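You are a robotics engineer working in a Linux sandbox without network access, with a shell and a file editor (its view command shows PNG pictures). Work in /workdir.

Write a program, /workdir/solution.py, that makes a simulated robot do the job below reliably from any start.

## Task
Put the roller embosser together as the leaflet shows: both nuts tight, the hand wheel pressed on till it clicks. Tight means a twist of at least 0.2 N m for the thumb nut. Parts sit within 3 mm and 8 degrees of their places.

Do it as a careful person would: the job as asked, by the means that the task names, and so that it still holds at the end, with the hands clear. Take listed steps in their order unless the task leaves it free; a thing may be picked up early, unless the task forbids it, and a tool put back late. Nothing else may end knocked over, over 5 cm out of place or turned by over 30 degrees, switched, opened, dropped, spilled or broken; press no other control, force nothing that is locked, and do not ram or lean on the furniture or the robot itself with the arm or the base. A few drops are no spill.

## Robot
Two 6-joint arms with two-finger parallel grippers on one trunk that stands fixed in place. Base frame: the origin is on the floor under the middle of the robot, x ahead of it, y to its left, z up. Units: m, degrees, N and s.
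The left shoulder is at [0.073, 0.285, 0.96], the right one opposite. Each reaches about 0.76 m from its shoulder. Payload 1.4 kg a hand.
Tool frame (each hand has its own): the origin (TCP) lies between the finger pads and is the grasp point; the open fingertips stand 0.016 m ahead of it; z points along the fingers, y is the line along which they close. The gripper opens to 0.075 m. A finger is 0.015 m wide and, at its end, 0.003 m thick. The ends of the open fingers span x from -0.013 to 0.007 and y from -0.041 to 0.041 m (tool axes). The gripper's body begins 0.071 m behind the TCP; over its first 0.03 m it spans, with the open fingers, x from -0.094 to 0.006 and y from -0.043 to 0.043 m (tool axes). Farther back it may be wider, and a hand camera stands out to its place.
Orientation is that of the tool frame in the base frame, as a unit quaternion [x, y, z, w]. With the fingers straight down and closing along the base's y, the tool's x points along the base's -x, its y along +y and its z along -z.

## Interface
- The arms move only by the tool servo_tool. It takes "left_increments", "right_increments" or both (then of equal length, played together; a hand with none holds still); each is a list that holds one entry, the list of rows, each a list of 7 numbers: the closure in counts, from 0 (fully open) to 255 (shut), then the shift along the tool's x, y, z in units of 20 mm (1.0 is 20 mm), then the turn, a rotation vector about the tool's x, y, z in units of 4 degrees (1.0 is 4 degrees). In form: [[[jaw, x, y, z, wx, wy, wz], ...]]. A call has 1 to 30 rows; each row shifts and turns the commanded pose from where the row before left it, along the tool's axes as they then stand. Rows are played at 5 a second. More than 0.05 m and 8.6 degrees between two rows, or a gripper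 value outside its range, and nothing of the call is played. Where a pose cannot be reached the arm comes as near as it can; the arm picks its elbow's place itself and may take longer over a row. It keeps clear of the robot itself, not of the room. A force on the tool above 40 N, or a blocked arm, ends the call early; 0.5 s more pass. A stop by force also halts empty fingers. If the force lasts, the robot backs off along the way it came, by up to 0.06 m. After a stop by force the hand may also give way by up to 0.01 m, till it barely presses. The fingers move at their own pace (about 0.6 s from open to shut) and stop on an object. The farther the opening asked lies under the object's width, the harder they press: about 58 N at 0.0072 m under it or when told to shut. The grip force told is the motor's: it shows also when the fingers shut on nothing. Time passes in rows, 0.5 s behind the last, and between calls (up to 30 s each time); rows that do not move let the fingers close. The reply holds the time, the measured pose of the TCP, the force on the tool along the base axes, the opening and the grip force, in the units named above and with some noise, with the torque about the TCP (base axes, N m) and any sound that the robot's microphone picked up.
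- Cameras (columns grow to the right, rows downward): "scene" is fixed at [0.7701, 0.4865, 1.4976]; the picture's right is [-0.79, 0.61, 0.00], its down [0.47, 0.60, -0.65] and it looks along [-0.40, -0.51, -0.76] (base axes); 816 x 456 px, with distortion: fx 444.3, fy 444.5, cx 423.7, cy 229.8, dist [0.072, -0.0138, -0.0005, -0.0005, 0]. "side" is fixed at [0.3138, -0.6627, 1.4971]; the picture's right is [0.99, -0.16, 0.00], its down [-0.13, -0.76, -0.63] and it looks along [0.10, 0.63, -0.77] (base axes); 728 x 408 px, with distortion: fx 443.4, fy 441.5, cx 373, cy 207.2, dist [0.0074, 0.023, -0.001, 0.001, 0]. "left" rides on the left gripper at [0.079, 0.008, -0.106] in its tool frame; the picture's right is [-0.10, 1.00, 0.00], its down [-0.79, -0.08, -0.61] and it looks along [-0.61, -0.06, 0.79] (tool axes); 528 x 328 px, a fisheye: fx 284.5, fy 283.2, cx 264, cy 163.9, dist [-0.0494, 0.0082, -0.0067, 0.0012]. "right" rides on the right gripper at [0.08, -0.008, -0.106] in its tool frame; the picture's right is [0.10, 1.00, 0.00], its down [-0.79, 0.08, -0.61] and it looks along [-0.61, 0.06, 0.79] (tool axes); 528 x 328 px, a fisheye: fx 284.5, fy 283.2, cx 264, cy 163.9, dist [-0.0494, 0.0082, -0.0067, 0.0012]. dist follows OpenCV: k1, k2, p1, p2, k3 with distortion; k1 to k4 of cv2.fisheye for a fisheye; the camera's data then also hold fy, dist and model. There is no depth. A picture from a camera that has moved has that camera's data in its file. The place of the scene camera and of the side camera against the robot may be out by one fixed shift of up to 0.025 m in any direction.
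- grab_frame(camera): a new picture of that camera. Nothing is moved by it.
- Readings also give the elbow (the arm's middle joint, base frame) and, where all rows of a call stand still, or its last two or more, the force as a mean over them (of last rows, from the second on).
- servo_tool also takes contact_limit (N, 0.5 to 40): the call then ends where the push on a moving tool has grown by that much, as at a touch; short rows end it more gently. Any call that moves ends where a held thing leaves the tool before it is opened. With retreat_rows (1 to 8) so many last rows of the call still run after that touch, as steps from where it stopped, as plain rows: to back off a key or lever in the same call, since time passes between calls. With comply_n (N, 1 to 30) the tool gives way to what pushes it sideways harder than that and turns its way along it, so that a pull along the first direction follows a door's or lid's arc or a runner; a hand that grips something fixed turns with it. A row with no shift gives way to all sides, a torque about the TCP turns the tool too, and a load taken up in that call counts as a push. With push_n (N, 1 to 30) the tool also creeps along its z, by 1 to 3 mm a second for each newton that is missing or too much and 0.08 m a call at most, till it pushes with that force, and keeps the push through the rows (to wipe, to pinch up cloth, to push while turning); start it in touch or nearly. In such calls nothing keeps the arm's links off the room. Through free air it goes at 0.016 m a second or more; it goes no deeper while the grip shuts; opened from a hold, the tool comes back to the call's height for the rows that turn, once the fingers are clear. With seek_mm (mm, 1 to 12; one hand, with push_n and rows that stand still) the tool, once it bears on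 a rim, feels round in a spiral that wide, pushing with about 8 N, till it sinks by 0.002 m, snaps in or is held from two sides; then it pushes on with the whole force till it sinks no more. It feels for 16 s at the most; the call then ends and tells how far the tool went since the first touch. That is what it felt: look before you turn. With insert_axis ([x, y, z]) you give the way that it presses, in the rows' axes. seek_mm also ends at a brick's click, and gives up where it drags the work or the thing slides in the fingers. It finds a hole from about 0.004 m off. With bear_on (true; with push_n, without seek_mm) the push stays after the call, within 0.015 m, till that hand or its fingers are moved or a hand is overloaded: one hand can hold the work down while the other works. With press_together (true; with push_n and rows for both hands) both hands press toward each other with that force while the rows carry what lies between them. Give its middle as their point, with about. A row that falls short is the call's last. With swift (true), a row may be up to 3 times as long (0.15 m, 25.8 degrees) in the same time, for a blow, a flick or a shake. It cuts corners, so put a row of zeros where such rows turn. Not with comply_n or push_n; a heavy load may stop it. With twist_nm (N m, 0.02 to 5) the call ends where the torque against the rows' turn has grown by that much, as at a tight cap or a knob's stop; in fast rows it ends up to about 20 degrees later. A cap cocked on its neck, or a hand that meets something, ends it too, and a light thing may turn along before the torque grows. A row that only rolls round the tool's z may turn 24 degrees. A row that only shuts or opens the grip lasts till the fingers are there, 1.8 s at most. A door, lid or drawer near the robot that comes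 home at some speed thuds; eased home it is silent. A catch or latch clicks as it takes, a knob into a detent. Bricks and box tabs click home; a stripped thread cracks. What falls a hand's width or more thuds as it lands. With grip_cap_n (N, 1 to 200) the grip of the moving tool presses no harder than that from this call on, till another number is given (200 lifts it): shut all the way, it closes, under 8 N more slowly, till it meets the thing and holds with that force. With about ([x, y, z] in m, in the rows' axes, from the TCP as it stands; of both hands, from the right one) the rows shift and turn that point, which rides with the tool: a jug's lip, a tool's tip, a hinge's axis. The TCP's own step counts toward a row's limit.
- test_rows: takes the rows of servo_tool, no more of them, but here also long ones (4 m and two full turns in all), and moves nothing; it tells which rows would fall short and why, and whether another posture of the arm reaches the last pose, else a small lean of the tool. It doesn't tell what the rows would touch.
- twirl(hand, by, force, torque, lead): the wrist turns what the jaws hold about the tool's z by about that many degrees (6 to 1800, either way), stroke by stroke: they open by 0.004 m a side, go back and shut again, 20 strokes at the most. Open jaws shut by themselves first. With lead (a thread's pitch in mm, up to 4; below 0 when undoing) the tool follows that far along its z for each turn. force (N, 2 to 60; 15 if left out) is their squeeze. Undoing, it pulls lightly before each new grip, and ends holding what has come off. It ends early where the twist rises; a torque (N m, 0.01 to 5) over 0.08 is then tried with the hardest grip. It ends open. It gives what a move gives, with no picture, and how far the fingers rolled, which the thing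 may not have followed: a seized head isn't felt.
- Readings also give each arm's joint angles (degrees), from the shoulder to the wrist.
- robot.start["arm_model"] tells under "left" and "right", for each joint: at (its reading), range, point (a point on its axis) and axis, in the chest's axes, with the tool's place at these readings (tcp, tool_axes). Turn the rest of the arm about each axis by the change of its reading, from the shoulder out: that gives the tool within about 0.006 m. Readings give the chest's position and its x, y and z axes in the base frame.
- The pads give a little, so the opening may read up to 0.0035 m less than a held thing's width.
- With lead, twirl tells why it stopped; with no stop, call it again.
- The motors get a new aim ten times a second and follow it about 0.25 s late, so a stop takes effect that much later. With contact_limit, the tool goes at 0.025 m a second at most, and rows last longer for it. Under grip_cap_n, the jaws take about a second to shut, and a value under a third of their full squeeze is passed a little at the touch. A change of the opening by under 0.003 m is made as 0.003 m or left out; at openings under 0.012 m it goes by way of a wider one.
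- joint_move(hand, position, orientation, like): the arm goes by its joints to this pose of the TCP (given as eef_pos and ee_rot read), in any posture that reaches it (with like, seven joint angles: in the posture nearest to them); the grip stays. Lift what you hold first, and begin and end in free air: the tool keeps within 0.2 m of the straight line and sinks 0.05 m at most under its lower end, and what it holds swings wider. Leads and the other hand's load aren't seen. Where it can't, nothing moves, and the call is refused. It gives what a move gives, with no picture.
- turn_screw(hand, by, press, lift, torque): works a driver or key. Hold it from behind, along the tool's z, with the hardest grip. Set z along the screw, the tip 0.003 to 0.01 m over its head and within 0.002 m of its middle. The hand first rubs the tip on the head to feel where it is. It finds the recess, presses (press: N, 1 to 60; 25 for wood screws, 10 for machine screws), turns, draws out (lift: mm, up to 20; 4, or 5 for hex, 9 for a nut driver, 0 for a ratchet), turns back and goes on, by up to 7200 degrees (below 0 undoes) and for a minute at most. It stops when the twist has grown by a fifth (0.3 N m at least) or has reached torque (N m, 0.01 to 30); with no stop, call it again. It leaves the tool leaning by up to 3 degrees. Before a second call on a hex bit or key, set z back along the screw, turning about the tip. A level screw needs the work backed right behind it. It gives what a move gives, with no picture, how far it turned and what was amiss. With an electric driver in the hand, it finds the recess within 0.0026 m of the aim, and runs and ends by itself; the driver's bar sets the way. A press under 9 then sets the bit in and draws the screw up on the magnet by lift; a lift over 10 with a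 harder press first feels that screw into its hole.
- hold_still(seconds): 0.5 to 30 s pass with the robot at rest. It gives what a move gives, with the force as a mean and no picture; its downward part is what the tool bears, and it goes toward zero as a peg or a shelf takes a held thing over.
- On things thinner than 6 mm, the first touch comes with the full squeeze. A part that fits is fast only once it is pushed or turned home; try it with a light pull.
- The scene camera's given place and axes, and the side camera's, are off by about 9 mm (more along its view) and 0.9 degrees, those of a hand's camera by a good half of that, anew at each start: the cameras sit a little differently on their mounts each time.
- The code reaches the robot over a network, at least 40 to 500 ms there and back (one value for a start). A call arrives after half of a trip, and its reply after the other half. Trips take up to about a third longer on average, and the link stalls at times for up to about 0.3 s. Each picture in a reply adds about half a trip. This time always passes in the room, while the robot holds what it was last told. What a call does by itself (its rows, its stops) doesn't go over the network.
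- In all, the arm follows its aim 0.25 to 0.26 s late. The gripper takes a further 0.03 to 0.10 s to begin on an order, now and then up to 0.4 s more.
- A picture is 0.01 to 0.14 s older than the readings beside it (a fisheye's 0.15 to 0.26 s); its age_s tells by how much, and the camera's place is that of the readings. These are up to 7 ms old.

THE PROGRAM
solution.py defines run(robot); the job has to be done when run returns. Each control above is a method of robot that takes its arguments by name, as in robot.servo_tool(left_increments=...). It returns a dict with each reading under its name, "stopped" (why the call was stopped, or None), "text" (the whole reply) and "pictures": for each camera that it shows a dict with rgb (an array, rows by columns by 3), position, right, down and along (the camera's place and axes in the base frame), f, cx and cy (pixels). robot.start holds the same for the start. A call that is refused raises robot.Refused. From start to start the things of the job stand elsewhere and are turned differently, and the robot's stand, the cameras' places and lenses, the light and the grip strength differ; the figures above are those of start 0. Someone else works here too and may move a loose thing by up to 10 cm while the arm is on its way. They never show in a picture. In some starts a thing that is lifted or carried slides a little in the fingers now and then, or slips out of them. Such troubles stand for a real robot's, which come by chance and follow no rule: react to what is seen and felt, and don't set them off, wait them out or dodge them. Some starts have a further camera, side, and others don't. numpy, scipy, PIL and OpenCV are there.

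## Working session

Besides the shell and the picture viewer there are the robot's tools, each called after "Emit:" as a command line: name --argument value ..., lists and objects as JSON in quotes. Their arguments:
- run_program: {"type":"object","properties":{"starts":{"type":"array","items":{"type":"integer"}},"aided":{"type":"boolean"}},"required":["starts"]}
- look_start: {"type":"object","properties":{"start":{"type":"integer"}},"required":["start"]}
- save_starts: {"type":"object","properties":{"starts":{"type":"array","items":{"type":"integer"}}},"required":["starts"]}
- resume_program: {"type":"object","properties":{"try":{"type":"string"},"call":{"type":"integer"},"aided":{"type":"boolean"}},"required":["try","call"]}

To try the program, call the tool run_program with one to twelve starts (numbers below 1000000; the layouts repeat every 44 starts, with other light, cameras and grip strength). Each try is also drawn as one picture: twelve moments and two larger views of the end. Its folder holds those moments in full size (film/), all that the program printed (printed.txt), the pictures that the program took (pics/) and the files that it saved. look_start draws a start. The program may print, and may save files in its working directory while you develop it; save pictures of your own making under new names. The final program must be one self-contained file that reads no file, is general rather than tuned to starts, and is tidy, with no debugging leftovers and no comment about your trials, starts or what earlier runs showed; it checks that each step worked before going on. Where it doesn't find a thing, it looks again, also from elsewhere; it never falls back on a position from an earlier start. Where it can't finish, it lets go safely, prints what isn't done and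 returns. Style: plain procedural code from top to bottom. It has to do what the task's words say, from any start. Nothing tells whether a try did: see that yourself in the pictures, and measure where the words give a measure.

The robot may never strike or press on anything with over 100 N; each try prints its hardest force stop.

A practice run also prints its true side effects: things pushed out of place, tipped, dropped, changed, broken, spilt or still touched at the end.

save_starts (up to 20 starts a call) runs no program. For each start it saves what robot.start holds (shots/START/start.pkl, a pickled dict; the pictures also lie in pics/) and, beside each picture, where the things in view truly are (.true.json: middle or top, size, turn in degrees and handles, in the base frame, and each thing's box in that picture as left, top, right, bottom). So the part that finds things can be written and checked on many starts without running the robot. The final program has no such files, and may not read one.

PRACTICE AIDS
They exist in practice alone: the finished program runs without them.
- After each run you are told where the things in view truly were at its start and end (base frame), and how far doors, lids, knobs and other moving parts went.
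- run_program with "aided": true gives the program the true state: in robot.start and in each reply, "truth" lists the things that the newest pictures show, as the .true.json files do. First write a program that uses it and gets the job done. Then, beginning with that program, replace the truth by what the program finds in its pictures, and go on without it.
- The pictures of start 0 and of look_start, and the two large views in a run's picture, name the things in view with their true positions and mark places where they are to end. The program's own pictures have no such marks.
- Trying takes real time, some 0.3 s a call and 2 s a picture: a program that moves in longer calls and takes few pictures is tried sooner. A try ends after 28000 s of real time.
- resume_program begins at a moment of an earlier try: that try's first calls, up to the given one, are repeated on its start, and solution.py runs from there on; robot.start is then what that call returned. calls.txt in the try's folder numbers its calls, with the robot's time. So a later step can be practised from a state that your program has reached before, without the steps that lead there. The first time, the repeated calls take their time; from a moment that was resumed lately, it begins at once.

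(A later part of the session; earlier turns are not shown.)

```bash
cd /workdir; cat src/a_geom.py src/b_track.py src/c_arm.py src/d_parts.py
```

```text
import cv2
import numpy as np
from scipy.optimize import least_squares
from scipy.spatial import ConvexHull
from scipy.spatial.transform import Rotation

MM = 0.001
BEVEL = 0.8 * MM
X, Y, Z = np.eye(3)


# ---------------------------------------------------------------- poses (4 x 4 matrices)

def pose(rotation=None, position=(0, 0, 0)):
    result = np.eye(4)
    if rotation is not None:
        result[:3, :3] = rotation
    result[:3, 3] = position
    return result


def shift(x=0.0, y=0.0, z=0.0):
    return pose(None, (x, y, z))


def spin(rotation_vector):
    return cv2.Rodrigues(np.asarray(rotation_vector, float))[0]


def turn(axis, degrees):
    return pose(spin(np.asarray(axis) * np.radians(degrees)))


def spin_of(rotation):
    return Rotation.from_matrix(rotation[:3, :3]).as_rotvec()


def inverse(a):
    return pose(a[:3, :3].T, -a[:3, :3].T @ a[:3, 3])


def apply(a, points):
    return np.asarray(points) @ a[:3, :3].T + a[:3, 3]


def unit(vectors):
    return vectors / np.maximum(np.linalg.norm(vectors, axis=-1, keepdims=True), 1e-12)


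def nudged(a, step, pivot=None):
    """Pose a, shifted by step[:3] and turned by step[3:] about the pivot (its own origin by default)."""
    pivot = a[:3, 3] if pivot is None else pivot
    rotation = spin(step[3:6])
    return pose(rotation @ a[:3, :3], pivot + rotation @ (a[:3, 3] - pivot) + step[:3])


def gap(a, b, pivot=None):
    """The step that takes pose a to pose b, as nudged takes it."""
    pivot = a[:3, 3] if pivot is None else pivot
    change = b @ inverse(a)
    return np.r_[apply(change, pivot) - pivot, spin_of(change)]


def apart(a, b):
    """Distance (m) and angle (degrees) between two poses."""
    step = gap(a, b)
    return np.linalg.norm(step[:3]), np.degrees(np.linalg.norm(step[3:]))


def angle_between(u, v):
    return np.degrees(np.arccos(np.clip(unit(u) @ unit(v), -1, 1)))


def heading(vector):
    return np.degrees(np.arctan2(vector[1], vector[0]))


def skew(v):
    return np.array([[0, -v[2], v[1]], [v[2], 0, -v[0]], [-v[1], v[0], 0.0]])


# ---------------------------------------------------------------- shapes made of boxes and rods

def hull_planes(corners):
    return np.unique(ConvexHull(corners).equations.round(7), axis=0)


def distance_to(pieces, points):
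    """How far (at least) each point is from the nearest of the convex pieces; below 0 inside one."""
    return np.min([(points @ planes[:, :3].T + planes[:, 3]).max(-1) for planes in pieces], axis=0)


def blocked(pieces, points, eye, margin=-0.12 * MM, spared=0.0):
    """Which points have a convex piece, grown by the margin, between them and the eye and not just next to them."""
    found = np.zeros(len(points), bool)
    least = spared / np.linalg.norm(points - eye, axis=1)
    for planes in pieces:
        start = planes[:, :3] @ points.T + (planes[:, 3:] - margin)
        slope = (planes[:, :3] @ eye + planes[:, 3] - margin)[:, None] - start
        slope[np.abs(slope) < 1e-12] = 1e-12
        where = -start / slope
        found |= np.maximum(np.where(slope < 0, where, 0).max(0), least) < np.where(slope > 0, where, 1).min(0)
    return found


def circle(axis, centre, radius, count):
    """Points on a circle round a coordinate axis, and their tangents."""
    u, v = np.eye(3)[(axis + 1) % 3], np.eye(3)[(axis + 2) % 3]
    angles = (np.arange(count)[:, None] + 0.5) * 2 * np.pi / count
    return centre + radius * (np.cos(angles) * u + np.sin(angles) * v), np.cos(angles) * v - np.sin(angles) * u


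def spaced(low, high, step):
    count = max(1, int(round((high - low) / step)))
    return low + (np.arange(count) + 0.5) * (high - low) / count


def make_shape(boxes=(), rods=(), holes=(), step=1.0):
    """Boxes (x0, x1, y0, y1, z0, z1), rods (axis, start, length, radius), holes (axis, centre, radius), in mm."""
    boxes = [np.sort(np.reshape(box, (3, 2)) * MM, axis=1) for box in boxes]
    rods = [(axis, np.array(start) * MM, length * MM, radius * MM) for axis, start, length, radius in rods]
    step *= MM
    corners = [np.stack(np.meshgrid(*box), -1).reshape(-1, 3) for box in boxes]
    corners += [np.vstack([circle(axis, start + end * np.eye(3)[axis], radius, 16 + int(radius / MM))[0] for end in (0, length)])
                for axis, start, length, radius in rods]
    pieces = [hull_planes(c) for c in corners]
    points, tangents, asides, skin, normals = [], [], [], [], []
    for box in boxes:
        for axis in range(3):
            u, v = (axis + 1) % 3, (axis + 2) % 3
            for a in box[u]:
                for b in box[v]:
                    line = np.zeros((len(spaced(*box[axis], step)), 3))
                    line[:, axis], line[:, u], line[:, v] = spaced(*box[axis], step), a, b
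                    points.append(line)
                    tangents.append(np.eye(3)[[axis] * len(line)])
                    asides.append(np.eye(3)[[u] * len(line)])
            for side, outward in zip(box[axis], (-1, 1)):
                grid = np.stack(np.meshgrid(spaced(*box[u], 2 * step), spaced(*box[v], 2 * step)), -1).reshape(-1, 2)
                face = np.full((len(grid), 3), side)
                face[:, [u, v]] = grid
                skin.append(face)
                normals.append(outward * np.eye(3)[[axis] * len(face)])
    for axis, start, length, radius in rods:
        along = np.eye(3)[axis]
        for end, outward in ((0, -1), (length, 1)):
            ring, tangent = circle(axis, start + end * along, radius, max(12, int(6.3 * radius / step)))
            points.append(ring)
            tangents.append(tangent)
            asides.append(np.tile(along, (len(ring), 1)))
            for share in (0.5, 0.8):
                skin.append(circle(axis, start + end * along, share * radius, max(6, int(2 * radius / step)))[0])
                normals.append(np.tile(outward * along, (len(skin[-1]), 1)))
        for place in spaced(0, length, 2 * step):
            ring, tangent = circle(axis, start + place * along, radius, max(8, int(3 * radius / step)))
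            skin.append(ring)
            normals.append(np.cross(tangent, along))
    points, tangents, asides = np.vstack(points), np.vstack(tangents), np.vstack(asides)
    across = np.cross(tangents, asides)
    quarters = np.array([a * asides + b * across for a in (-1, 1) for b in (-1, 1)])
    filled = np.array([distance_to(pieces, points + 0.25 * MM * quarter) < 0 for quarter in quarters])
    outward = -(quarters * filled[:, :, None]).sum(0) * (filled.sum(0) == 1)[:, None]
    points, tangents, outward = [values[filled.sum(0) % 2 == 1] for values in (points, tangents, outward)]
    for axis, centre, radius in holes:
        ring, tangent = circle(axis, np.array(centre) * MM, radius * MM, 20)
        points, tangents, outward = np.vstack([points, ring]), np.vstack([tangents, tangent]), np.vstack([outward, 0 * ring])
    skin, normals = np.vstack(skin), np.vstack(normals)
    bare = distance_to(pieces, skin + 0.3 * MM * normals) > 0
    return {"pieces": pieces, "points": points, "tangents": tangents, "outward": outward, "rods": rods, "step": step,
            "corners": np.vstack(corners), "radius": np.linalg.norm(np.vstack(corners), axis=1).max(), "skin": skin[bare], "normals": normals[bare]}


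def outline(shape, eye):
    """Points and tangents on those edges of a shape that are seen from the eye (all in the shape's frame)."""
    points, tangents = [shape["points"]], [shape["tangents"]]
    for axis, start, length, radius in shape["rods"]:
        along = np.eye(3)[axis]
        toward = (eye - start) * (1 - along)
        sine = min(radius / max(np.linalg.norm(toward), 1e-9), 1.0)
        for side in (-1, 1):
            offset = radius * (sine * unit(toward) + side * np.sqrt(1 - sine ** 2) * np.cross(along, unit(toward)))
            points.append(start + offset + spaced(0, length, shape["step"])[:, None] * along)
            tangents.append(np.tile(along, (len(points[-1]), 1)))
    points, tangents = np.vstack(points), np.vstack(tangents)
    seen = ~blocked(shape["pieces"], points, eye)
    sideways = unit(np.cross(shape["tangents"], eye - shape["points"]))
    reach = (sideways * shape["outward"]).sum(1, keepdims=True)
    points[:len(reach)] -= BEVEL * sideways * np.sign(reach) * np.maximum(np.abs(reach) - 1, 0.29 * np.abs(reach))
    return points[seen], tangents[seen]


# ---------------------------------------------------------------- pictures

def project(lens, points, with_slope=False):
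    """Pixels of points given in the frame of a fisheye camera, and optionally d(pixel) / d(point)."""
    x, y, z = points[:, 0], points[:, 1], points[:, 2]
    radius = np.maximum(np.hypot(x, y), 1e-9)
    angle = np.minimum(np.arctan2(radius, z), 1.35)
    k = lens["dist"]
    a2 = angle ** 2
    scale = angle * (1 + a2 * (k[0] + a2 * (k[1] + a2 * (k[2] + a2 * k[3])))) / radius
    focal = np.array([lens["f"], lens["fy"]])
    pixels = points[:, :2] * scale[:, None] * focal + [lens["cx"], lens["cy"]]
    if not with_slope:
        return pixels
    growth = (1 + a2 * (3 * k[0] + a2 * (5 * k[1] + a2 * (7 * k[2] + a2 * 9 * k[3])))) / (radius ** 2 + z ** 2)
    outward = points[:, :2] / radius[:, None]
    slope = np.zeros((len(points), 2, 3))
    slope[:, :, :2] = scale[:, None, None] * np.eye(2) + (growth * z - scale)[:, None, None] * outward[:, :, None] * outward[:, None, :]
    slope[:, :, 2] = -(growth * radius)[:, None] * outward
    return pixels, slope * focal[:, None]


def sight_lines(lens, pixels):
    """Unit directions, in the camera's frame, of the given pixels."""
    flat = (np.reshape(pixels, (-1, 2)) - [lens["cx"], lens["cy"]]) / [lens["f"], lens["fy"]]
    bent = np.maximum(np.linalg.norm(flat, axis=1), 1e-9)
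    angles = np.linspace(0, 1.35, 300)
    table = angles * np.polyval(np.r_[lens["dist"][3::-1], 1], angles ** 2)
    angle = np.interp(bent, table, angles)
    return np.c_[flat * (np.sin(angle) / bent)[:, None], np.cos(angle)]


def sample(image, pixels):
    """The image's values at an array of (column, row) places."""
    flat = np.reshape(pixels, (-1, 2)).astype(np.float32)
    padded = np.resize(flat, ((len(flat) // 1024 + 1) * 1024, 2)).reshape(-1, 1024, 2)
    values = cv2.remap(image, padded, None, cv2.INTER_LINEAR, borderMode=cv2.BORDER_REPLICATE)
    return values.reshape((-1,) + image.shape[2:])[:len(flat)].reshape(pixels.shape[:-1] + image.shape[2:])


def in_picture(view, pixels, border=3):
    rows, columns = view["rgb"].shape[:2]
    return (pixels > border).all(-1) & (pixels < [columns - 1 - border, rows - 1 - border]).all(-1)


def edge_images(rgb):
    """A picture's colour gradients, and the gain that brings their grain to the size 1."""
    light = rgb.astype(np.float32) / 255
    smooth = cv2.GaussianBlur(light ** 1.35, (0, 0), 0.7)
    gradients = np.dstack([cv2.Scharr(smooth, -1, 1, 0), cv2.Scharr(smooth, -1, 0, 1)])
    gain = (cv2.GaussianBlur(light.max(2), (0, 0), 1.5) + 0.05) ** -0.85
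    grain = max(np.median((np.linalg.norm(gradients, axis=2) * gain)[light.max(2) >= min(0.15, light.max())]), 0.2)
    return {"gradients": (gradients * 2000).astype(np.int16), "gain": gain / grain / 2000, "lines": None}


def given_pose(picture):
    axes = np.array([picture["right"], picture["down"], picture["along"]]).T
    return pose(Rotation.from_matrix(axes).as_matrix(), picture["position"])


def line_field(view, blur):
    """For each pixel, the doubled direction of the edge there, as long as the edge is clear (0 to 1)."""
    if view["lines"] is None:
        scaled = view["gradients"] * view["gain"][:, :, None]
        dx, dy = scaled[:, :, :3], scaled[:, :, 3:]
        xx, yy, xy = (dx * dx).sum(2), (dy * dy).sum(2), (dx * dy).sum(2)
        view["lines"] = np.dstack([xx - yy, 2 * xy]) / (xx + yy + 12)[:, :, None]
    return cv2.GaussianBlur(view["lines"], (0, 0), blur)


def drawn_edges(view, in_camera, points, tangents, step):
    """Edge points as a view shows them: places in the camera's frame, pixels, normals and lengths in pixels."""
    points, tangents = apply(in_camera, points), tangents @ in_camera[:3, :3].T
    pixels, slope = project(view["lens"], points, True)
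    along = np.einsum("nij,nj->ni", slope, tangents)
    length = np.linalg.norm(along, axis=1)
    keep = in_picture(view, pixels) & (length * np.linalg.norm(points, axis=1) > 0.15 * view["lens"]["f"]) & (points[:, 2] > 0.01)
    normals = unit(along[keep][:, ::-1] * [1, -1])
    return {"points": points[keep], "pixels": pixels[keep], "normals": normals, "length": np.minimum(length[keep] * step, 4.0),
            "drift": slope[keep], "slope": np.einsum("ni,nij->nj", normals, slope[keep])}


def match_edges(view, edges, reach):
    """For each edge point, how far along its normal the picture's edge lies (pixels), and how sure that is."""
    offsets = np.arange(-reach - 1, reach + 1.01, 0.5)
    normals = edges["normals"][:, None, :]
    places = edges["pixels"][:, None, :] + offsets[:, None] * normals
    aside = 0.6 * normals[..., ::-1] * [1, -1]
    gradients = sample(view["gradients"], places + aside) / np.float32(2) + sample(view["gradients"], places - aside) / np.float32(2)
    dx, dy = gradients[..., :3], gradients[..., 3:]
    nx, ny = normals[..., :1].astype(np.float32), normals[..., 1:].astype(np.float32)
    across, along = np.linalg.norm(dx * nx + dy * ny, axis=2), np.linalg.norm(dx * ny - dy * nx, axis=2)
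    left, middle, right = across[:, :-2], across[:, 1:-1], across[:, 2:]
    strength = middle * sample(view["gain"], places[:, 1:-1])
    peak = (middle >= left) & (middle > right) & (middle > 1.8 * along[:, 1:-1]) & (strength > 1.3)
    sure = peak * strength ** 2 / (strength ** 2 + 16)
    best = np.argmax(sure * np.exp(-0.5 * (offsets[1:-1] / (0.6 * reach)) ** 2), axis=1)
    pick = np.arange(len(best)), best
    bend = np.minimum(left[pick] - 2 * middle[pick] + right[pick], -1e-6)
    return offsets[1:-1][best] + np.clip(0.25 * (left[pick] - right[pick]) / bend, -0.3, 0.3), sure[pick]


# ---------------------------------------------------------------- the arms' kinematics

DOWN = np.diag([-1.0, 1.0, -1.0])
SHOULDER_OUT, UPPER_ARM, WRIST = 0.020, 0.264, 0.074
FOREARM, FOREARM_KINK = np.hypot(0.245, 0.060), np.arctan2(0.060, 0.245)
HAND = np.array([0.044, 0.0, 0.1663])
# Joints: swing, shoulder, elbow, wrist pitch, wrist yaw, roll.
JOINT_LOW = np.radians([-110, -40, 36, -84, -80, -114])
JOINT_HIGH = np.radians([110, 110, 168, 84, 80, 114])
# An arm's error: offsets of the six joints, sag of shoulder, elbow and wrist, shift and tilt of its base.
USUAL_ERROR = np.r_[np.zeros(6), np.radians([0.5, 0, 1.2]), np.zeros(3), np.radians([0, -0.8])]
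ERROR_SPREAD = np.r_[np.radians([0.6, 0.7, 0.8, 3.5, 2, 3, 0.5, 1.2, 0.8]), 0.03, 0.01, 0.01, np.radians([0.3, 0.5])]


def tool_at(arm, joints):
    """Tool poses for joint angles (one set or an array of sets)."""
    swing, shoulder, elbow, pitch, yaw, roll = np.moveaxis(np.asarray(joints, float), -1, 0)
    fore, link = shoulder + elbow - FOREARM_KINK, shoulder + elbow + pitch
    out = SHOULDER_OUT + UPPER_ARM * np.sin(shoulder) + FOREARM * np.sin(fore) + WRIST * np.sin(link)
    up = UPPER_ARM * np.cos(shoulder) + FOREARM * np.cos(fore) + WRIST * np.cos(link)
    rotation = (Rotation.from_euler("ZYX", np.stack([swing, link - np.pi, yaw], -1))
                * Rotation.from_rotvec(-roll[..., None] * Z)).as_matrix() @ DOWN
    tools = np.zeros(np.shape(swing) + (4, 4))
    tools[..., :3, :3], tools[..., 3, 3] = rotation, 1
    tools[..., :3, 3] = arm["shoulder"] + np.stack([out * np.cos(swing), out * np.sin(swing), up], -1) + rotation @ HAND
    return tools


def joints_at(arm, tools):
    """Joint angles for tool poses; for a pose beyond the reach the elbow's angle goes on falling."""
    rotation = tools[..., :3, :3] @ DOWN
    x, y, up = np.moveaxis(tools[..., :3, 3] - tools[..., :3, :3] @ HAND - arm["shoulder"], -1, 0)
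    swing = np.arctan2(y, x)
    cosine, sine = np.cos(swing)[..., None], np.sin(swing)[..., None]
    ahead = cosine * rotation[..., 0, :] + sine * rotation[..., 1, :]
    aside = cosine * rotation[..., 1, :] - sine * rotation[..., 0, :]
    link = np.pi + np.arctan2(ahead[..., 2], rotation[..., 2, 2])
    out, up = np.hypot(x, y) - SHOULDER_OUT - WRIST * np.sin(link), up - WRIST * np.cos(link)
    stretch = (out ** 2 + up ** 2 - UPPER_ARM ** 2 - FOREARM ** 2) / (2 * UPPER_ARM * FOREARM)
    bend = np.arccos(np.clip(stretch, -1, 1))
    shoulder = np.arctan2(out, up) - np.arctan2(FOREARM * np.sin(bend), UPPER_ARM + FOREARM * np.cos(bend))
    elbow = bend + FOREARM_KINK
    return np.stack([swing, shoulder, elbow - 3 * np.maximum(stretch - 1, 0), link - shoulder - elbow,
                     -np.arcsin(np.clip(aside[..., 2], -1, 1)), -np.arctan2(aside[..., 0], aside[..., 1])], -1)


def joint_errors(error, joints):
    """What the readings of the joints miss: a fixed offset each, and sag under the arm's weight."""
    upper, fore, link = np.moveaxis(np.sin(np.cumsum(joints[..., 1:4], -1) - [0, FOREARM_KINK, 0]), -1, 0)
    sag = np.stack([upper + 0.6 * fore + 0.4 * link - 0.9, fore + 0.6 * link - 0.9, link - 0.3], -1) * error[6:9]
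    return error[:6] + sag @ np.eye(6)[1:4]


def base_error(arm, error):
    return nudged(np.eye(4), np.r_[error[9:14], 0], arm["shoulder"])


def true_tool(arm, read, error=None):
    """Where the tool is when it reads so."""
    error = arm["error"] if error is None else error
    joints = joints_at(arm, read)
    return base_error(arm, error) @ tool_at(arm, joints + joint_errors(error, joints))


def read_joints(arm, tools):
    """The joint readings at which the tool truly has these poses."""
    joints = joints_at(arm, inverse(base_error(arm, arm["error"])) @ tools)
    return joints - joint_errors(arm["error"], joints - arm["error"][:6])


def joint_room(arm, tools):
    """How far (degrees) the joint nearest to its end is from it, both as read and in truth."""
    both = np.stack([read_joints(arm, tools), joints_at(arm, tools)])
    return np.degrees(np.minimum(both - JOINT_LOW, JOINT_HIGH - both).min((0, -1)))


def tip_error(arm, error):
    read = tool_at(arm, np.radians([-120 * arm["shoulder"][1] / 3, 25, 90, 60, 0, 0]))
    return (true_tool(arm, read, error) - read)[:3, 3]


def usual_error(arm, wrist_offsets=(0, 0, 0)):
    error = USUAL_ERROR + np.r_[0, 0, 0, wrist_offsets, np.zeros(8)]
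    error[9:12] = -tip_error(arm, error)
    return error


def first_error_weights(arm):
    """The errors are small, and they nearly cancel at the fingertips in the middle of the work space."""
    slopes = np.transpose([tip_error(arm, step) for step in np.eye(14) * 1e-4]) * 1e4
    return np.diag(ERROR_SPREAD ** -2.0) + slopes.T @ slopes / (4 * MM) ** 2


# ---------------------------------------------------------------- the parts of the kit and the gripper (mm)

AXIS_Y, SLOT_X, STUD_Y, SILL, POST_TOP, STUD_TOP, PIN_TOP = 17.5, 80.0, 21.0, 23.5, 93.0, 111.0, 102.0
FEED_X, FEED_Y, FEED_TOP, FEED_PIN_TOP = 58.0, -34.5, 46.0, 54.0
MAT_HALF, MAT_RIM, MAT_THICKNESS = np.array([150.0, 380.0]), 6.0, 9.0


def frame_shape():
    """The origin is under the middle of the base; x runs toward the hand wheel, y away from the feed plate."""
    boxes, rods = [(-94, 94, -62.5, 62.5, 0, 11)], []
    for s in (-1, 1):
        boxes.append((s * 74, s * 86, AXIS_Y - 11.5, AXIS_Y + 11.5, 11, SILL))
        boxes.append((s * 52.25, s * 63.75, FEED_Y - 11, FEED_Y + 11, 11, FEED_TOP))
        rods.append((2, (s * FEED_X, FEED_Y, FEED_TOP), FEED_PIN_TOP - FEED_TOP, 2))
        for t in (-1, 1):
            boxes.append((s * 74, s * 86, AXIS_Y + t * 11.5, AXIS_Y + t * 30, 11, POST_TOP))
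            top, radius = (STUD_TOP, 2.8) if s == t else (PIN_TOP, 2.4)
            rods.append((2, (s * SLOT_X, AXIS_Y + t * STUD_Y, POST_TOP), top - POST_TOP, radius))
    return make_shape(boxes, rods, step=2)


def slider_shape(height, upper_groove, lower_groove):
    boxes = [(-9.5, 9.5, -5.5, 5.5, lower_groove - height / 2, height / 2 - upper_groove)]
    for t in (-1, 1):
        boxes.append((-9.5, 9.5, t * 5.5, t * 11, -height / 2, height / 2))
        boxes += [(s * 6.5, s * 9.5, t * 11, t * 16, -height / 2, height / 2) for s in (-1, 1)]
    return make_shape(boxes)


def roller_shape(with_stub):
    rods = [(0, (-92, 0, 0), 189 if with_stub else 184, 4.9), (0, (-49.5, 0, 0), 99, 15),
            (0, (-70, 0, 0), 4.5, 7), (0, (65.5, 0, 0), 4.5, 7)]
    return make_shape([], rods + [(0, (97, 0, 0), 14, 3.8)] * with_stub, step=1.5)


SHAPES = {
    "frame": frame_shape(),
    "half": slider_shape(14, 5, 0),
    "double": slider_shape(30, 5, 5),
    "pad": slider_shape(12, 0, 0),
    "rubber": roller_shape(True),
    "flower": roller_shape(False),
    "bridge": make_shape([(-68, 68, -12, 12, -3, 3), (68, 92, -30, 30, -3, 3), (-68, -92, -30, 30, -3, 3)], [],
                         [(2, (s * SLOT_X, t * STUD_Y, z), 3.2) for s in (-1, 1) for t in (-1, 1) for z in (-3, 3)], 1.5),
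    "feed": make_shape([(-66, 66, -22, 22, -5.5, -1.5), (47, 50, -22, 22, -1.5, 5.5), (-47, -50, -22, 22, -1.5, 5.5)], [],
                       [(2, (s * FEED_X, 0, z), 2.7) for s in (-1, 1) for z in (-5.5, -1.5)], 1.5),
    "nut": make_shape([], [(2, (0, 0, -5), 10, 13)], [(2, (0, 0, z), 2.8) for z in (-5, 5)]),
    "wheel": make_shape([], [(0, (-7, 0, 0), 14, 24)], [(0, (x, 0, 0), 4) for x in (-7, 7)]),
    "mat": make_shape([np.r_[np.outer(MAT_HALF - MAT_RIM, (-1, 1)).ravel(), -0.6, 0]], step=5),
    "ground": make_shape([(-900, 900, -900, 900, -99, -MAT_THICKNESS), np.r_[np.outer(MAT_HALF, (-1, 1)).ravel(), -99, 0]], step=300),
    "rests": make_shape([(50, 112, y - 5, y + 5, 0, 8) for y in (180, 320)] + [(84, 128, y - 5, y + 5, 0, 8) for y in (-320, -220)]
                        + [(x - 3, x + 3, 215, 285, 0, 5) for x in (-111, -77, -32, 2)]
                        + [(x - 3, x + 3, -205, -175, 0, 8) for x in (6, 46)], step=3),
    "stand": make_shape([(-100, 163, -450, 450, 835, 863)], step=12),
    "leaflet": make_shape([(0, 310, -380, 140, -100, 0)], step=15),
}
LEAFLET_ON_MAT = shift(168 * MM, 0, -MAT_THICKNESS * MM) @ turn(Y, -63)
COUNTS = {"frame": 1, "bridge": 1, "rubber": 1, "flower": 1, "feed": 1, "wheel": 1, "pad": 2, "half": 4, "double": 2, "nut": 2}

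# Cross sections of a finger: z, the x of its back edge, its thickness. Its front lies at x = 6.
FINGER = np.array([(16, -4.7, 2.6), (8, -13.2, 4.2), (-12, -29.8, 8.0), (-26, -45, 14.0), (-42, -94, 20.7), (-57, -94, 23)])
FINGER_CORNERS = [np.array([(x, y, z) for z, back, thickness in pair for x in (6, back) for y in (0, thickness)]) * MM
                  for pair in (FINGER[[0, 1, 2]], FINGER[[2, 3]], FINGER[[3, 4, 5]])]
FINGER_PIECES = [hull_planes(corners) for corners in FINGER_CORNERS]
GRIPPER_BODY = make_shape([(-96, 8, -48, 48, -100, -56), (-74, -14, -30, 30, -200, -100),
                           (-14, 70, -12, 12, -114, -100), (66, 98, -22, 22, -124, -92)], step=20)


def finger_ridges():
    """Points along the four long edges of a finger and across its tip."""
    z = np.r_[16:-12:-2, -12:-58:-3]
    back, thickness = [np.interp(-z, -FINGER[:, 0], FINGER[:, k]) for k in (1, 2)]
    ridges = [np.c_[x, y, z] for x in (np.full(len(z), 6), back) for y in (np.zeros(len(z)), thickness)]
    return np.vstack(ridges + [[(x, y, 16) for x in (-2, 0.6, 3.3) for y in (0, 2.6)]]) * MM


FINGER_RIDGES = finger_ridges()


def gripper_shape(opening):
    """Convex pieces and edge points of the gripper in the tool's frame."""
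    moved = [planes - np.outer(planes[:, 1], (0, 0, 0, opening / 2)) for planes in FINGER_PIECES]
    points = FINGER_RIDGES + opening / 2 * Y
    return {"pieces": moved + [planes * (1, -1, 1, 1) for planes in moved] + GRIPPER_BODY["pieces"],
            "points": np.vstack([points, points * (1, -1, 1), GRIPPER_BODY["points"], GRIPPER_BODY["corners"]])}


def finger_edges(opening):
    """Points and tangents on the outline that the fingers show to their own camera."""
    outer = np.array([(6, 0, 16), (6, 2.6, 16), (6, 8.0, -12), (6, 19.8, -40)])
    inner = np.array([(-4.7, 0, 16), (-13.2, 0, 8), (-26.5, 0.4, -8), (-36, 0.9, -20)])
    points, tangents = [], []
    for line in (outer, inner) if opening > 0.03 else (outer,):
        for a, b in zip(line[:-1], line[1:]):
            places = spaced(0, np.linalg.norm(b - a), 0.8)
            points.append((a + places[:, None] * unit(b - a)) * MM + opening / 2 * Y)
            tangents.append(np.tile(unit(b - a), (len(places), 1)))
    points, tangents = np.vstack(points), np.vstack(tangents)
    return np.vstack([points, points * (1, -1, 1)]), np.vstack([tangents, tangents * (1, -1, 1)])
```

```bash
cd /workdir; cat src/e_fit.py src/f_find.py src/h_robot.py
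```

```text
# ---------------------------------------------------------------- fitting shapes to the views

def spread_of(metres, degrees, axes=np.eye(3)):
    """The covariance of a pose that is known so well along and about the given axes."""
    both = np.kron(np.eye(2), axes)
    return both @ np.diag(np.r_[np.ones(3) * metres, np.radians(np.ones(3) * degrees)] ** 2) @ both.T


def make_thing(kind, where, spread=None):
    return {"kind": kind, "shape": SHAPES[kind], "pose": where, "spread": spread, "seat": None}


STAND = make_thing("stand", np.eye(4))


def make_view(arm, picture, opening):
    view = {"rgb": picture["rgb"], "lens": {key: picture[key] for key in ("f", "fy", "cx", "cy", "dist")}, "arm": arm,
            "opening": opening, "read": given_pose(picture) @ inverse(arm["given mount"]), **edge_images(picture["rgb"])}
    view["camera"] = expected_camera(view)
    return view


def expected_camera(view, step=np.zeros(14)):
    arm = view["arm"]
    return true_tool(arm, view["read"], arm["error"] + step) @ arm["mount"]


def hidden(view, points, others):
    """Which points the gripper or one of the other things covers."""
    mount, eye = view["arm"]["mount"], view["camera"][:3, 3]
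    in_tool = apply(mount @ inverse(view["camera"]), points)
    covered = blocked(gripper_shape(view["opening"])["pieces"][:7], in_tool, mount[:3, 3], 0.7 * MM, 1.2 * MM)
    lines = unit(points - eye)
    for other in list(others) + [STAND] * int(eye[0] < 0.17):
        near = (np.linalg.norm(np.cross(lines, other["pose"][:3, 3] - eye), axis=1) < other["shape"]["radius"] + MM) & ~covered
        if near.any() and other["kind"] != "mat":
            back = inverse(other["pose"])
            covered[near] = blocked(other["shape"]["pieces"], apply(back, points[near]), apply(back, eye), 0.4 * MM, 1.5 * MM)
    return covered


def visible_outline(view, thing, others):
    """The points and tangents, in the thing's frame, of the edges that the view can show."""
    where = inverse(view["camera"]) @ thing["pose"]
    points, tangents = outline(thing["shape"], inverse(where)[:3, 3])
    keep = in_picture(view, project(view["lens"], apply(where, points)), -20)
    keep[keep] = ~hidden(view, apply(thing["pose"], points[keep]), [other for other in others if other is not thing])
    return points[keep], tangents[keep]


def edges_of(view, thing, points, tangents):
    return drawn_edges(view, inverse(view["camera"]) @ thing["pose"], points, tangents, thing["shape"]["step"])


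def edge_terms(view, edges, reach):
    """How far each edge point has to move, its weight, and how well the picture already bears it out."""
    offsets, sure = match_edges(view, edges, reach)
    weights = 0.5 * sure * edges["length"] / (1 + (offsets / (0.3 * reach)) ** 2) ** 2
    return offsets, weights, sure * np.exp(-0.5 * (offsets / 0.8) ** 2)


def adjust(views, things, reaches, others=(), cameras=None, learn=()):
    """Moves the things, the cameras (if their spread is given) and the errors of the arms in learn till the edges fit.

    Each thing gets the spread of the fit, the length of its edges in view (pixels) and the share of them that is borne out."""
    first_camera, first_arm = 6 * len(things), 6 * (len(things) + len(views))
    priors = [(thing.get("expected", thing["pose"]), np.linalg.inv(thing["spread"])) for thing in things]
    errors, outlines = [arm["error"] for arm in learn], {}
    for turn_number, reach in enumerate(reaches):
        size = first_arm + 14 * len(learn)
        matrix, pull = np.eye(size) * 1e-6, np.zeros(size)

        def add(columns, slopes, weights, wanted):
            weighted = slopes.T * weights if weights.ndim == 1 else slopes.T @ weights
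            matrix[np.ix_(columns, columns)] += weighted @ slopes
            pull[columns] += weighted @ wanted

        for j, thing in enumerate(things):
            own = np.arange(6 * j, 6 * j + 6)
            add(own, np.eye(6), priors[j][1], gap(thing["pose"], priors[j][0]))
            lengths, borne = 1e-9, 0.0
            for i, view in enumerate(views):
                if turn_number % 3 == 0:
                    outlines[i, j] = visible_outline(view, thing, others)
                edges = edges_of(view, thing, *outlines[i, j])
                if len(edges["points"]) > 5:
                    offsets, weights, agrees = edge_terms(view, edges, reach)
                    lengths, borne = lengths + edges["length"].sum(), borne + agrees @ edges["length"]
                    eye = view["camera"]
                    slopes, points = edges["slope"] @ eye[:3, :3].T, apply(eye, edges["points"])
                    slopes = np.c_[slopes, np.cross(points - thing["pose"][:3, 3], slopes), -slopes, -np.cross(points - eye[:3, 3], slopes)]
                    columns = own if cameras is None else np.r_[own, first_camera + 6 * i + np.arange(6)]
                    add(columns, slopes[:, :len(columns)], weights, offsets)
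            thing["seen"], thing["support"] = lengths, borne / lengths
        for i, view in enumerate(() if cameras is None else views):
            expected, columns, slopes = expected_camera(view), first_camera + 6 * i + np.arange(6), np.eye(6)
            for k, arm in enumerate(learn):
                if arm is view["arm"]:
                    columns = np.r_[columns, first_arm + 14 * k + np.arange(14)]
                    slopes = np.c_[slopes, np.transpose([gap(expected, expected_camera(view, step)) for step in np.eye(14) * 1e-4]) * -1e4]
            add(columns, slopes, np.linalg.inv(cameras), gap(view["camera"], expected))
        for k, arm in enumerate(learn):
            add(first_arm + 14 * k + np.arange(14), np.eye(14), arm["error weights"], errors[k] - arm["error"])
        spreads = np.linalg.inv(matrix)
        step = spreads @ pull
        for j, thing in enumerate(things):
            thing["pose"] = nudged(thing["pose"], step[6 * j:6 * j + 6])
            thing["fit spread"] = spreads[6 * j:6 * j + 6, 6 * j:6 * j + 6]
        for i, view in enumerate(views):
            view["camera"] = nudged(view["camera"], step[first_camera + 6 * i:][:6])
        for k, arm in enumerate(learn):
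            own = slice(first_arm + 14 * k, first_arm + 14 * k + 14)
            arm["error"], arm["fit weights"] = arm["error"] + step[own], np.linalg.inv(spreads[own, own])


def agreement(field, pixels, normals):
    """How well a line field bears out edges at these pixels (-1 to 1)."""
    found = sample(field, pixels)
    return found[..., 0] * (normals[..., 0] ** 2 - normals[..., 1] ** 2) + found[..., 1] * 2 * normals[..., 0] * normals[..., 1]


def find_mount(arm, views):
    """Finds where the camera sits on its hand from the fingers' outline. Returns the share of it that fits."""
    def edges_in(view, mount):
        return drawn_edges(view, inverse(mount), *finger_edges(view["opening"]), 0.8 * MM)

    mount = arm["given mount"]
    moves = np.stack(np.meshgrid(*[np.arange(-14, 14.1, 1.5) * MM] * 3), -1).reshape(-1, 3)
    scores = -np.linalg.norm(moves, axis=1)
    for view in views:
        edges = {key: values[::4] for key, values in edges_in(view, mount).items()}
        pixels = project(view["lens"], (edges["points"] - (moves @ mount[:3, :3])[:, None]).reshape(-1, 3))
        scores = scores + agreement(line_field(view, 1.5), pixels.reshape(len(moves), -1, 2), edges["normals"]).mean(1)
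    mount = shift(*moves[np.argmax(scores)]) @ mount
    for reach in (5, 4, 3, 3, 2, 2):
        matrix = np.linalg.inv(spread_of(6 * MM, 0.4))
        pull, support = matrix @ gap(mount, arm["given mount"]), []
        for view in views:
            edges = edges_in(view, mount)
            offsets, weights, agrees = edge_terms(view, edges, reach)
            slopes = -np.c_[edges["slope"] @ mount[:3, :3].T, np.cross(edges["points"], edges["slope"]) @ mount[:3, :3].T]
            matrix, pull = matrix + slopes.T * weights @ slopes / len(views), pull + slopes.T @ (weights * offsets) / len(views)
            support.append(agrees.mean())
        mount = nudged(mount, np.linalg.solve(matrix, pull))
    arm["mount"] = mount
    return max(support)


def thinned(edges, count):
    """So many of the edge points, evenly spread along the edges."""
    total = np.cumsum(edges["length"])
    chosen = np.searchsorted(total, spaced(0, total[-1], total[-1] / count))
    return {key: values[chosen] for key, values in edges.items()}


def search_step(shown, pivot, spread, count=700):
    """The small step of things that best brings their edges onto the lines of the views. Shown holds views with edges."""
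    rng, root, groups = np.random.default_rng(0), np.linalg.cholesky(spread), []
    for view, edges in shown:
        if edges["length"].sum() > 40:
            edges = thinned(edges, 120)
            drift = edges["drift"] @ view["camera"][:3, :3].T
            drift = np.dstack([drift, np.cross((apply(view["camera"], edges["points"]) - pivot)[:, None], drift)])
            groups.append((line_field(view, 2.0), edges, (drift @ root).reshape(-1, 6)))
    tries = np.vstack([np.zeros(6), rng.normal(size=(2 * count, 6))])
    for shrink in (0.5, 0.3, 0.18, 0.1, 0):
        scores = -0.004 * (tries ** 2).sum(1)
        for field, edges, drift in groups:
            scores += agreement(field, edges["pixels"] + (tries @ drift.T).reshape(len(tries), -1, 2), edges["normals"]).mean(1) / len(groups)
        best = tries[np.argsort(-scores)[:15]]
        tries = np.vstack([best, best[rng.integers(15, size=count // 2)] + shrink * rng.normal(size=(count // 2, 6))])
    return root @ best[0]


def search_camera(view, things, others, spread):
    """Roughly aligns a view's camera with things whose places are known. The spread is that of the tool."""
    pivot = (view["camera"] @ inverse(view["arm"]["mount"]))[:3, 3]
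    parts = [edges_of(view, thing, *visible_outline(view, thing, others)) for thing in things]
    edges = {key: np.concatenate([part[key] for part in parts]) for key in parts[0]}
    view["camera"] = nudged(view["camera"], -search_step([(view, edges)], pivot, spread), pivot)


def search_thing(views, thing, others):
    """Roughly aligns a thing with the views, within its spread."""
    shown = [(view, edges_of(view, thing, *visible_outline(view, thing, others))) for view in views]
    thing["pose"] = nudged(thing["pose"], search_step(shown, thing["pose"][:3, 3], thing["spread"]))


# ---------------------------------------------------------------- finding the mat

TABLE_GUESS = 0.75
CAMERA_SPREAD = spread_of(1.2 * MM, 0.3)


def on_plane(camera, lines, height):
    """Where a camera's sight lines meet a level plane."""
    lines = lines @ camera[:3, :3].T
    return camera[:3, 3] + lines * ((height - camera[2, 3]) / np.minimum(lines[:, 2], -0.02))[:, None]


def balanced(view):
    """The picture's colours as shares of the table top's."""
    return cv2.GaussianBlur(view["rgb"], (0, 0), 0.9) / view["arm"]["white"].astype(np.float32)


def looks_green(colours):
    red, green, blue = np.moveaxis(colours, -1, 0)
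    return (green > 1.15 * red) & (red > 0.42 * green) & (blue < 1.05 * green) & (green > 0.13) & (green < 0.65)


def table_samples(view):
    """A grid of pixels that may show the table, with their colours."""
    rows, columns = view["rgb"].shape[:2]
    pixels = np.stack(np.meshgrid(np.arange(2, columns, 3), np.arange(2, rows, 3)), -1).reshape(-1, 2)
    x, y, _ = on_plane(view["camera"], sight_lines(view["lens"], pixels), TABLE_GUESS).T
    pixels = pixels[(x > 0.08) & (x < 0.85) & (np.abs(y) < 0.75)]
    return pixels, cv2.GaussianBlur(view["rgb"], (0, 0), 1.0)[pixels[:, 1], pixels[:, 0]].astype(float)


def find_white(arm, views):
    """Takes the table top as this camera's white; where it is overexposed, goes by the mat."""
    colours = np.vstack([table_samples(view)[1] for view in views])
    least = colours.min(1)
    white = np.median(colours[(least > 0.45 * colours.max(1)) & (least > 0.5 * np.percentile(least, 95)) & (colours[:, 1] > 0.7 * colours[:, 0])], axis=0)
    green = looks_green(colours / white)
    if white.max() > 240 and green.sum() > 100:
        white = np.maximum(white, np.median(colours[green], axis=0) / (0.27, 0.40, 0.345))
    arm["white"] = white


def find_mat(views):
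    """A first pose of the mat and first tilts of the hands: green has to lie on the mat, and bare table beside it."""
    rng, groups = np.random.default_rng(0), []
    for view in views:
        pixels, colours = table_samples(view)
        colours = colours / view["arm"]["white"]
        mask = cv2.morphologyEx(looks_green(balanced(view)).astype(np.uint8), cv2.MORPH_OPEN, np.ones((5, 5)))
        green = mask[pixels[:, 1], pixels[:, 0]] > 0
        bare = (colours.min(1) > 0.65) & (colours.max(1) < 1.2 * colours.min(1))
        if green.sum() > 100:
            chosen = np.r_[rng.permutation(np.flatnonzero(green))[:900], rng.permutation(np.flatnonzero(bare))[:900]]
            groups.append((view, sight_lines(view["lens"], pixels[chosen]), np.where(green[chosen], 1.0, -0.5)))
    if not groups:
        return None
    arms = list({view["arm"]["hand"]: view["arm"] for view in views}.values())
    inner = (MAT_HALF - MAT_RIM / 2) * MM

    def misfit(values, softness):
        for k, arm in enumerate(arms):
            arm["error"] = usual_error(arm, values[4 + 3 * k:7 + 3 * k])
        found = [values[4:] / 0.05, [(values[2] - TABLE_GUESS) / 0.03]]
        for view, lines, signs in groups:
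            points = (on_plane(expected_camera(view), lines, values[2]) - values[:3]) @ spin(values[3] * Z)
            wrong = np.maximum((np.abs(points[:, :2]) - inner).max(1) * np.sign(signs), 0) / softness
            found.append(np.abs(signs) * wrong / np.sqrt(1 + wrong ** 2))
        return np.concatenate(found)

    middle = np.vstack([on_plane(view["camera"], lines[signs > 0], TABLE_GUESS) for view, lines, signs in groups])
    values = np.r_[np.percentile(middle[:, :2], (3, 97), axis=0).mean(0), TABLE_GUESS, np.zeros(1 + 3 * len(arms))]
    for softness in (0.04, 0.015, 0.006):
        values = least_squares(misfit, values, args=(softness,), x_scale=0.01, max_nfev=8, ftol=1e-3).x
    misfit(values, 1)
    for view in views:
        view["camera"] = expected_camera(view)
    return make_thing("mat", pose(spin(values[3] * Z), values[:3]), spread_of(0.03, (0.001, 0.001, 5)))


def align_with_mat(views, mat, arms):
    """Fits the mat, the cameras and the arms' errors to the edge of the green, in pictures that show no other edge near it."""
    plain = []
    for view in views:
        red = np.clip(balanced(view)[:, :, :1], 0.3, 0.7)
        plain.append(dict(view, **edge_images((255 * np.dstack([red] * 3)).astype(np.uint8))))
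        search_camera(plain[-1], [mat], [], spread_of(4 * MM, 1.5))
    for arm in arms:
        arm["error"] = usual_error(arm)
    adjust(plain, [mat], (4, 7, 6, 5, 4, 3, 3), [], CAMERA_SPREAD, arms)
    for view, fitted in zip(views, plain):
        view["camera"] = fitted["camera"]


# ---------------------------------------------------------------- moving the arms

def take_in(cell, reply):
    """Notes the readings of a reply. Returns whether the call ran to its end."""
    cell["reply"] = reply
    for arm in cell["arms"]:
        hand = arm["hand"]
        arm["read"] = pose(Rotation.from_quat(reply[hand + "_ee_rot"]).as_matrix(), reply[hand + "_eef_pos"])
        arm["opening"] = reply[hand + "_grip_width"]
        if arm["held"]:
            arm["held"]["pose"] = tool_now(arm) @ arm["in hand"]
    return not reply.get("stopped")


def tool_now(arm):
    """Where the tool truly is: by the arm's error, and by what the newest picture showed beyond that."""
    return nudged(true_tool(arm, arm["read"]), arm["beyond"])


def reading_for(arm, tool):
    return tool_at(arm, read_joints(arm, nudged(tool, -arm["beyond"])))


def rows_through(arm, readings):
    steps = [inverse(a) @ b for a, b in zip([arm["aim"]] + readings, readings)]
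    jaw = float(np.clip(255 * (1 - arm["asked"] / 0.075), 0, 255))
    return [[jaw] + (step[:3, 3] / 0.02).tolist() + (np.degrees(spin_of(step)) / 4).tolist() for step in steps]


def play(cell, paths, **options):
    """Commands arms through lists of poses, given as they are to read. Returns whether it ran to the end."""
    count = max(len(readings) for _, readings in paths)
    paths = [(arm, list(readings) + [readings[-1]] * (count - len(readings))) for arm, readings in paths]
    for first in range(0, count, 30):
        rows = {arm["hand"] + "_increments": [rows_through(arm, readings[first:first + 30])] for arm, readings in paths}
        finished = take_in(cell, cell["robot"].servo_tool(**rows, **options))
        for arm, readings in paths:
            arm["aim"] = readings[first:first + 30][-1] if finished else arm["read"]
        if not finished:
            return False
    return True


def line(start, end, speed=0.1):
    """Poses a row apart on the straight way, at about that speed (m/s)."""
    distance, angle = apart(start, end)
    count = int(max(distance / (0.2 * speed), angle / 6)) + 1
    return [nudged(start, gap(start, end) * (k + 1) / count) for k in range(count)]


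def move(cell, arm, tool, speed=0.1, rest=0, **options):
    readings = line(arm["aim"], reading_for(arm, tool), speed)
    return play(cell, [(arm, readings + readings[-1:] * rest)], **options)


def set_opening(cell, arm, opening, **options):
    arm["asked"] = opening
    return play(cell, [(arm, [arm["aim"]])], **options)


def take_view(cell, arm):
    reply = cell["robot"].grab_frame(camera=arm["hand"])
    return make_view(arm, reply["pictures"][arm["hand"]], arm["opening"])


def make_cell(robot):
    """The robot with its arms, the parts of the kit as far as they are known, and the fixed surroundings."""
    arms = [{"hand": hand, "held": None, "beyond": np.zeros(6)} for hand in ("left", "right")]
    cell = {"robot": robot, "arms": arms, "things": [], "grasps": {}}
    take_in(cell, robot.start)
    for arm in arms:
        swing_axis = robot.start["arm_model"][arm["hand"]]["point"][0]
        arm["shoulder"] = np.array([swing_axis[0], swing_axis[1], 0]) + robot.start["chest position"][2] * Z
        arm["error"], arm["error weights"] = usual_error(arm), first_error_weights(arm)
        arm["given mount"] = arm["mount"] = inverse(arm["read"]) @ given_pose(robot.start["pictures"][arm["hand"]])
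        arm["aim"], arm["asked"] = arm["read"], arm["opening"]
    return cell


def through_joints(arm, waypoints):
    """Poses a row apart while the joints go through these sets of readings, slowly at both ends."""
    waypoints = np.vstack([joints_at(arm, arm["aim"]), waypoints])
    places = np.linspace(0, len(waypoints) - 1, 4 * len(waypoints) + 5)
    fine = np.transpose([np.interp(places, np.arange(len(waypoints)), joint) for joint in waypoints.T])
    tools = tool_at(arm, fine)
    rows = np.cumsum([0] + [max(distance / 0.044, angle / 7.6, 1e-6) for distance, angle in map(apart, tools[:-1], tools[1:])])
    paces = np.ones(int(rows[-1] + 2.2))
    paces[0] = paces[-1] = 0.4
    marks = np.cumsum(paces) / paces.sum() * rows[-1]
    return list(tool_at(arm, np.transpose([np.interp(marks, rows, joint) for joint in fine.T])))


def needed_lift(cell, arm, tool):
    """By how much the tool has to be raised for it, and what it holds, to pass safely over everything near it."""
    points = gripper_shape(arm["asked"])["points"][::3]
    if arm["held"]:
        points = np.vstack([points, apply(arm["in hand"], arm["held"]["shape"]["points"][::8])])
    points = apply(tool, points)
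    on_mat = apply(inverse(cell["mat"]["pose"]), points)
    floor = np.full(len(points), 0.035 if cell["things"] else 0.125)
    before_leaflet = (on_mat[:, 1] > -0.40) & (on_mat[:, 1] < 0.17)
    floor = np.maximum(floor, before_leaflet * np.minimum(2 * (on_mat[:, 0] - 0.158), 0.28))
    floor = np.maximum(floor, (points[:, 0] < 0.172) * (0.88 - cell["mat"]["pose"][2, 3]))
    for thing in cell["things"]:
        if thing is not arm["held"]:
            corners = thing["shape"]["corners"]
            local = apply(inverse(thing["pose"]), points * (1, 1, 0) + thing["pose"][2, 3] * Z)
            near = np.linalg.norm(local - np.clip(local, corners.min(0), corners.max(0)), axis=1) < 0.035
            floor = np.maximum(floor, near * (apply(thing["pose"], corners)[:, 2].max() - cell["mat"]["pose"][2, 3] + 0.014))
    return max((floor - on_mat[:, 2]).max(), 0.0)


def way_to(cell, arm, tool):
    """Poses a row apart: up as far as needed, over whatever lies between, and down to the tool pose."""
    start, end = joints_at(arm, tool_now(arm)), joints_at(arm, tool)
    tools = tool_at(arm, np.linspace(start, end, int(np.degrees(np.abs(end - start).max()) / 3.5) + 3))
    lifts = np.array([needed_lift(cell, arm, one) for one in tools])
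    steps = np.abs(np.subtract.outer(np.arange(len(lifts)), np.arange(len(lifts))))
    lifts = (lifts - 0.012 * np.maximum(steps - 1, 0)).max(1)
    raised = [shift(z=lift) @ tools[0] for lift in np.arange(0.015, lifts[0], 0.015)]
    raised += [shift(z=lift) @ one for lift, one in zip(lifts, tools)]
    raised += [shift(z=lift) @ tool for lift in np.arange(0, lifts[-1] + 1e-6, 0.015)[::-1]]
    return through_joints(arm, within_limits(arm, np.array(raised)))


def within_limits(arm, tools):
    """The joint readings for these poses; a pose beyond the wrist's range is tipped about the fingertips."""
    highest = JOINT_HIGH[3] - max(joint_errors(arm["error"], np.radians([0, 30, 70, 80, 0, 0]))[3], 0) + np.radians(1)
    for _ in range(6):
        joints = read_joints(arm, tools)
        tips = np.maximum(joints[:, 3] - highest, 0) + np.maximum(JOINT_LOW[2] - np.radians(2) - joints[:, 2], 0) / 2
        tools = np.array([nudged(one, np.r_[0, 0, 0, 0.6 * tip * np.sin(swing), -0.6 * tip * np.cos(swing), 0], apply(one, 0.016 * Z))
                          for one, tip, swing in zip(tools, np.minimum(tips, 0.3), joints[:, 0])])
    return np.clip(read_joints(arm, tools), JOINT_LOW - np.radians(3), JOINT_HIGH + np.radians(3))


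def travel(cell, arm, tool, rest=1):
    """Takes the tool to a pose over whatever lies between. Returns whether it got there."""
    for _ in range(3):
        readings = way_to(cell, arm, tool)
        arm["beyond"] = np.zeros(6)
        finished = play(cell, [(arm, readings + readings[-1:] * rest)])
        distance, angle = apart(arm["aim"], arm["read"])
        if finished and distance < 0.02 and angle < 6:
            return True
        arm["aim"] = arm["read"]
    return False


def park_joints(arm):
    return np.radians([20 * np.sign(arm["shoulder"][1]), 0, 95, 76, 0, 0])


def park(cell, arm):
    tool = true_tool(arm, tool_at(arm, park_joints(arm)))
    if apart(tool_now(arm), tool)[0] > 0.02:
        travel(cell, arm, tool, 0)


def other_arm(cell, arm):
    return cell["arms"][arm is cell["arms"][0]]


def viewpoint(cell, arm, spot, distance, aside=0):
    """A tool pose from which the hand's camera sees the spot above the fingers, and what that pose costs."""
    ray = arm["mount"][:3, :3] @ unit(np.array([0, -0.3, 1]))
    headings, tilts = [grid.ravel() for grid in np.meshgrid(np.arange(-90, 91, 15), np.arange(-10, 51, 5))]
    rotations = Rotation.from_euler("ZY", np.c_[headings + heading(spot - arm["shoulder"]), -tilts], degrees=True).as_matrix() @ DOWN
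    tools = np.array([pose(rotation, spot - rotation @ (arm["mount"][:3, 3] + distance * ray)) for rotation in rotations])
    costs = np.abs(tilts + 10) + 0.4 * np.abs(headings - aside) + 30 * np.maximum(2 - joint_room(arm, tools), 0)
    costs += 3000 * np.maximum(0.16 - np.hypot(*(tools[:, :2, 3] - arm["shoulder"][:2]).T), 0)
    eyes = tools[:, :3, :3] @ arm["mount"][:3, 3] + tools[:, :3, 3]
    costs += 60 * blocked(STAND["shape"]["pieces"], eyes, spot - 0.05 * X)
    best = np.argsort(costs)[:12]
    lifts = np.array([needed_lift(cell, arm, tools[k]) for k in best])
    choice = np.argmin(costs[best] + 500 * lifts)
    return shift(z=lifts[choice]) @ tools[best[choice]], costs[best[choice]]
```

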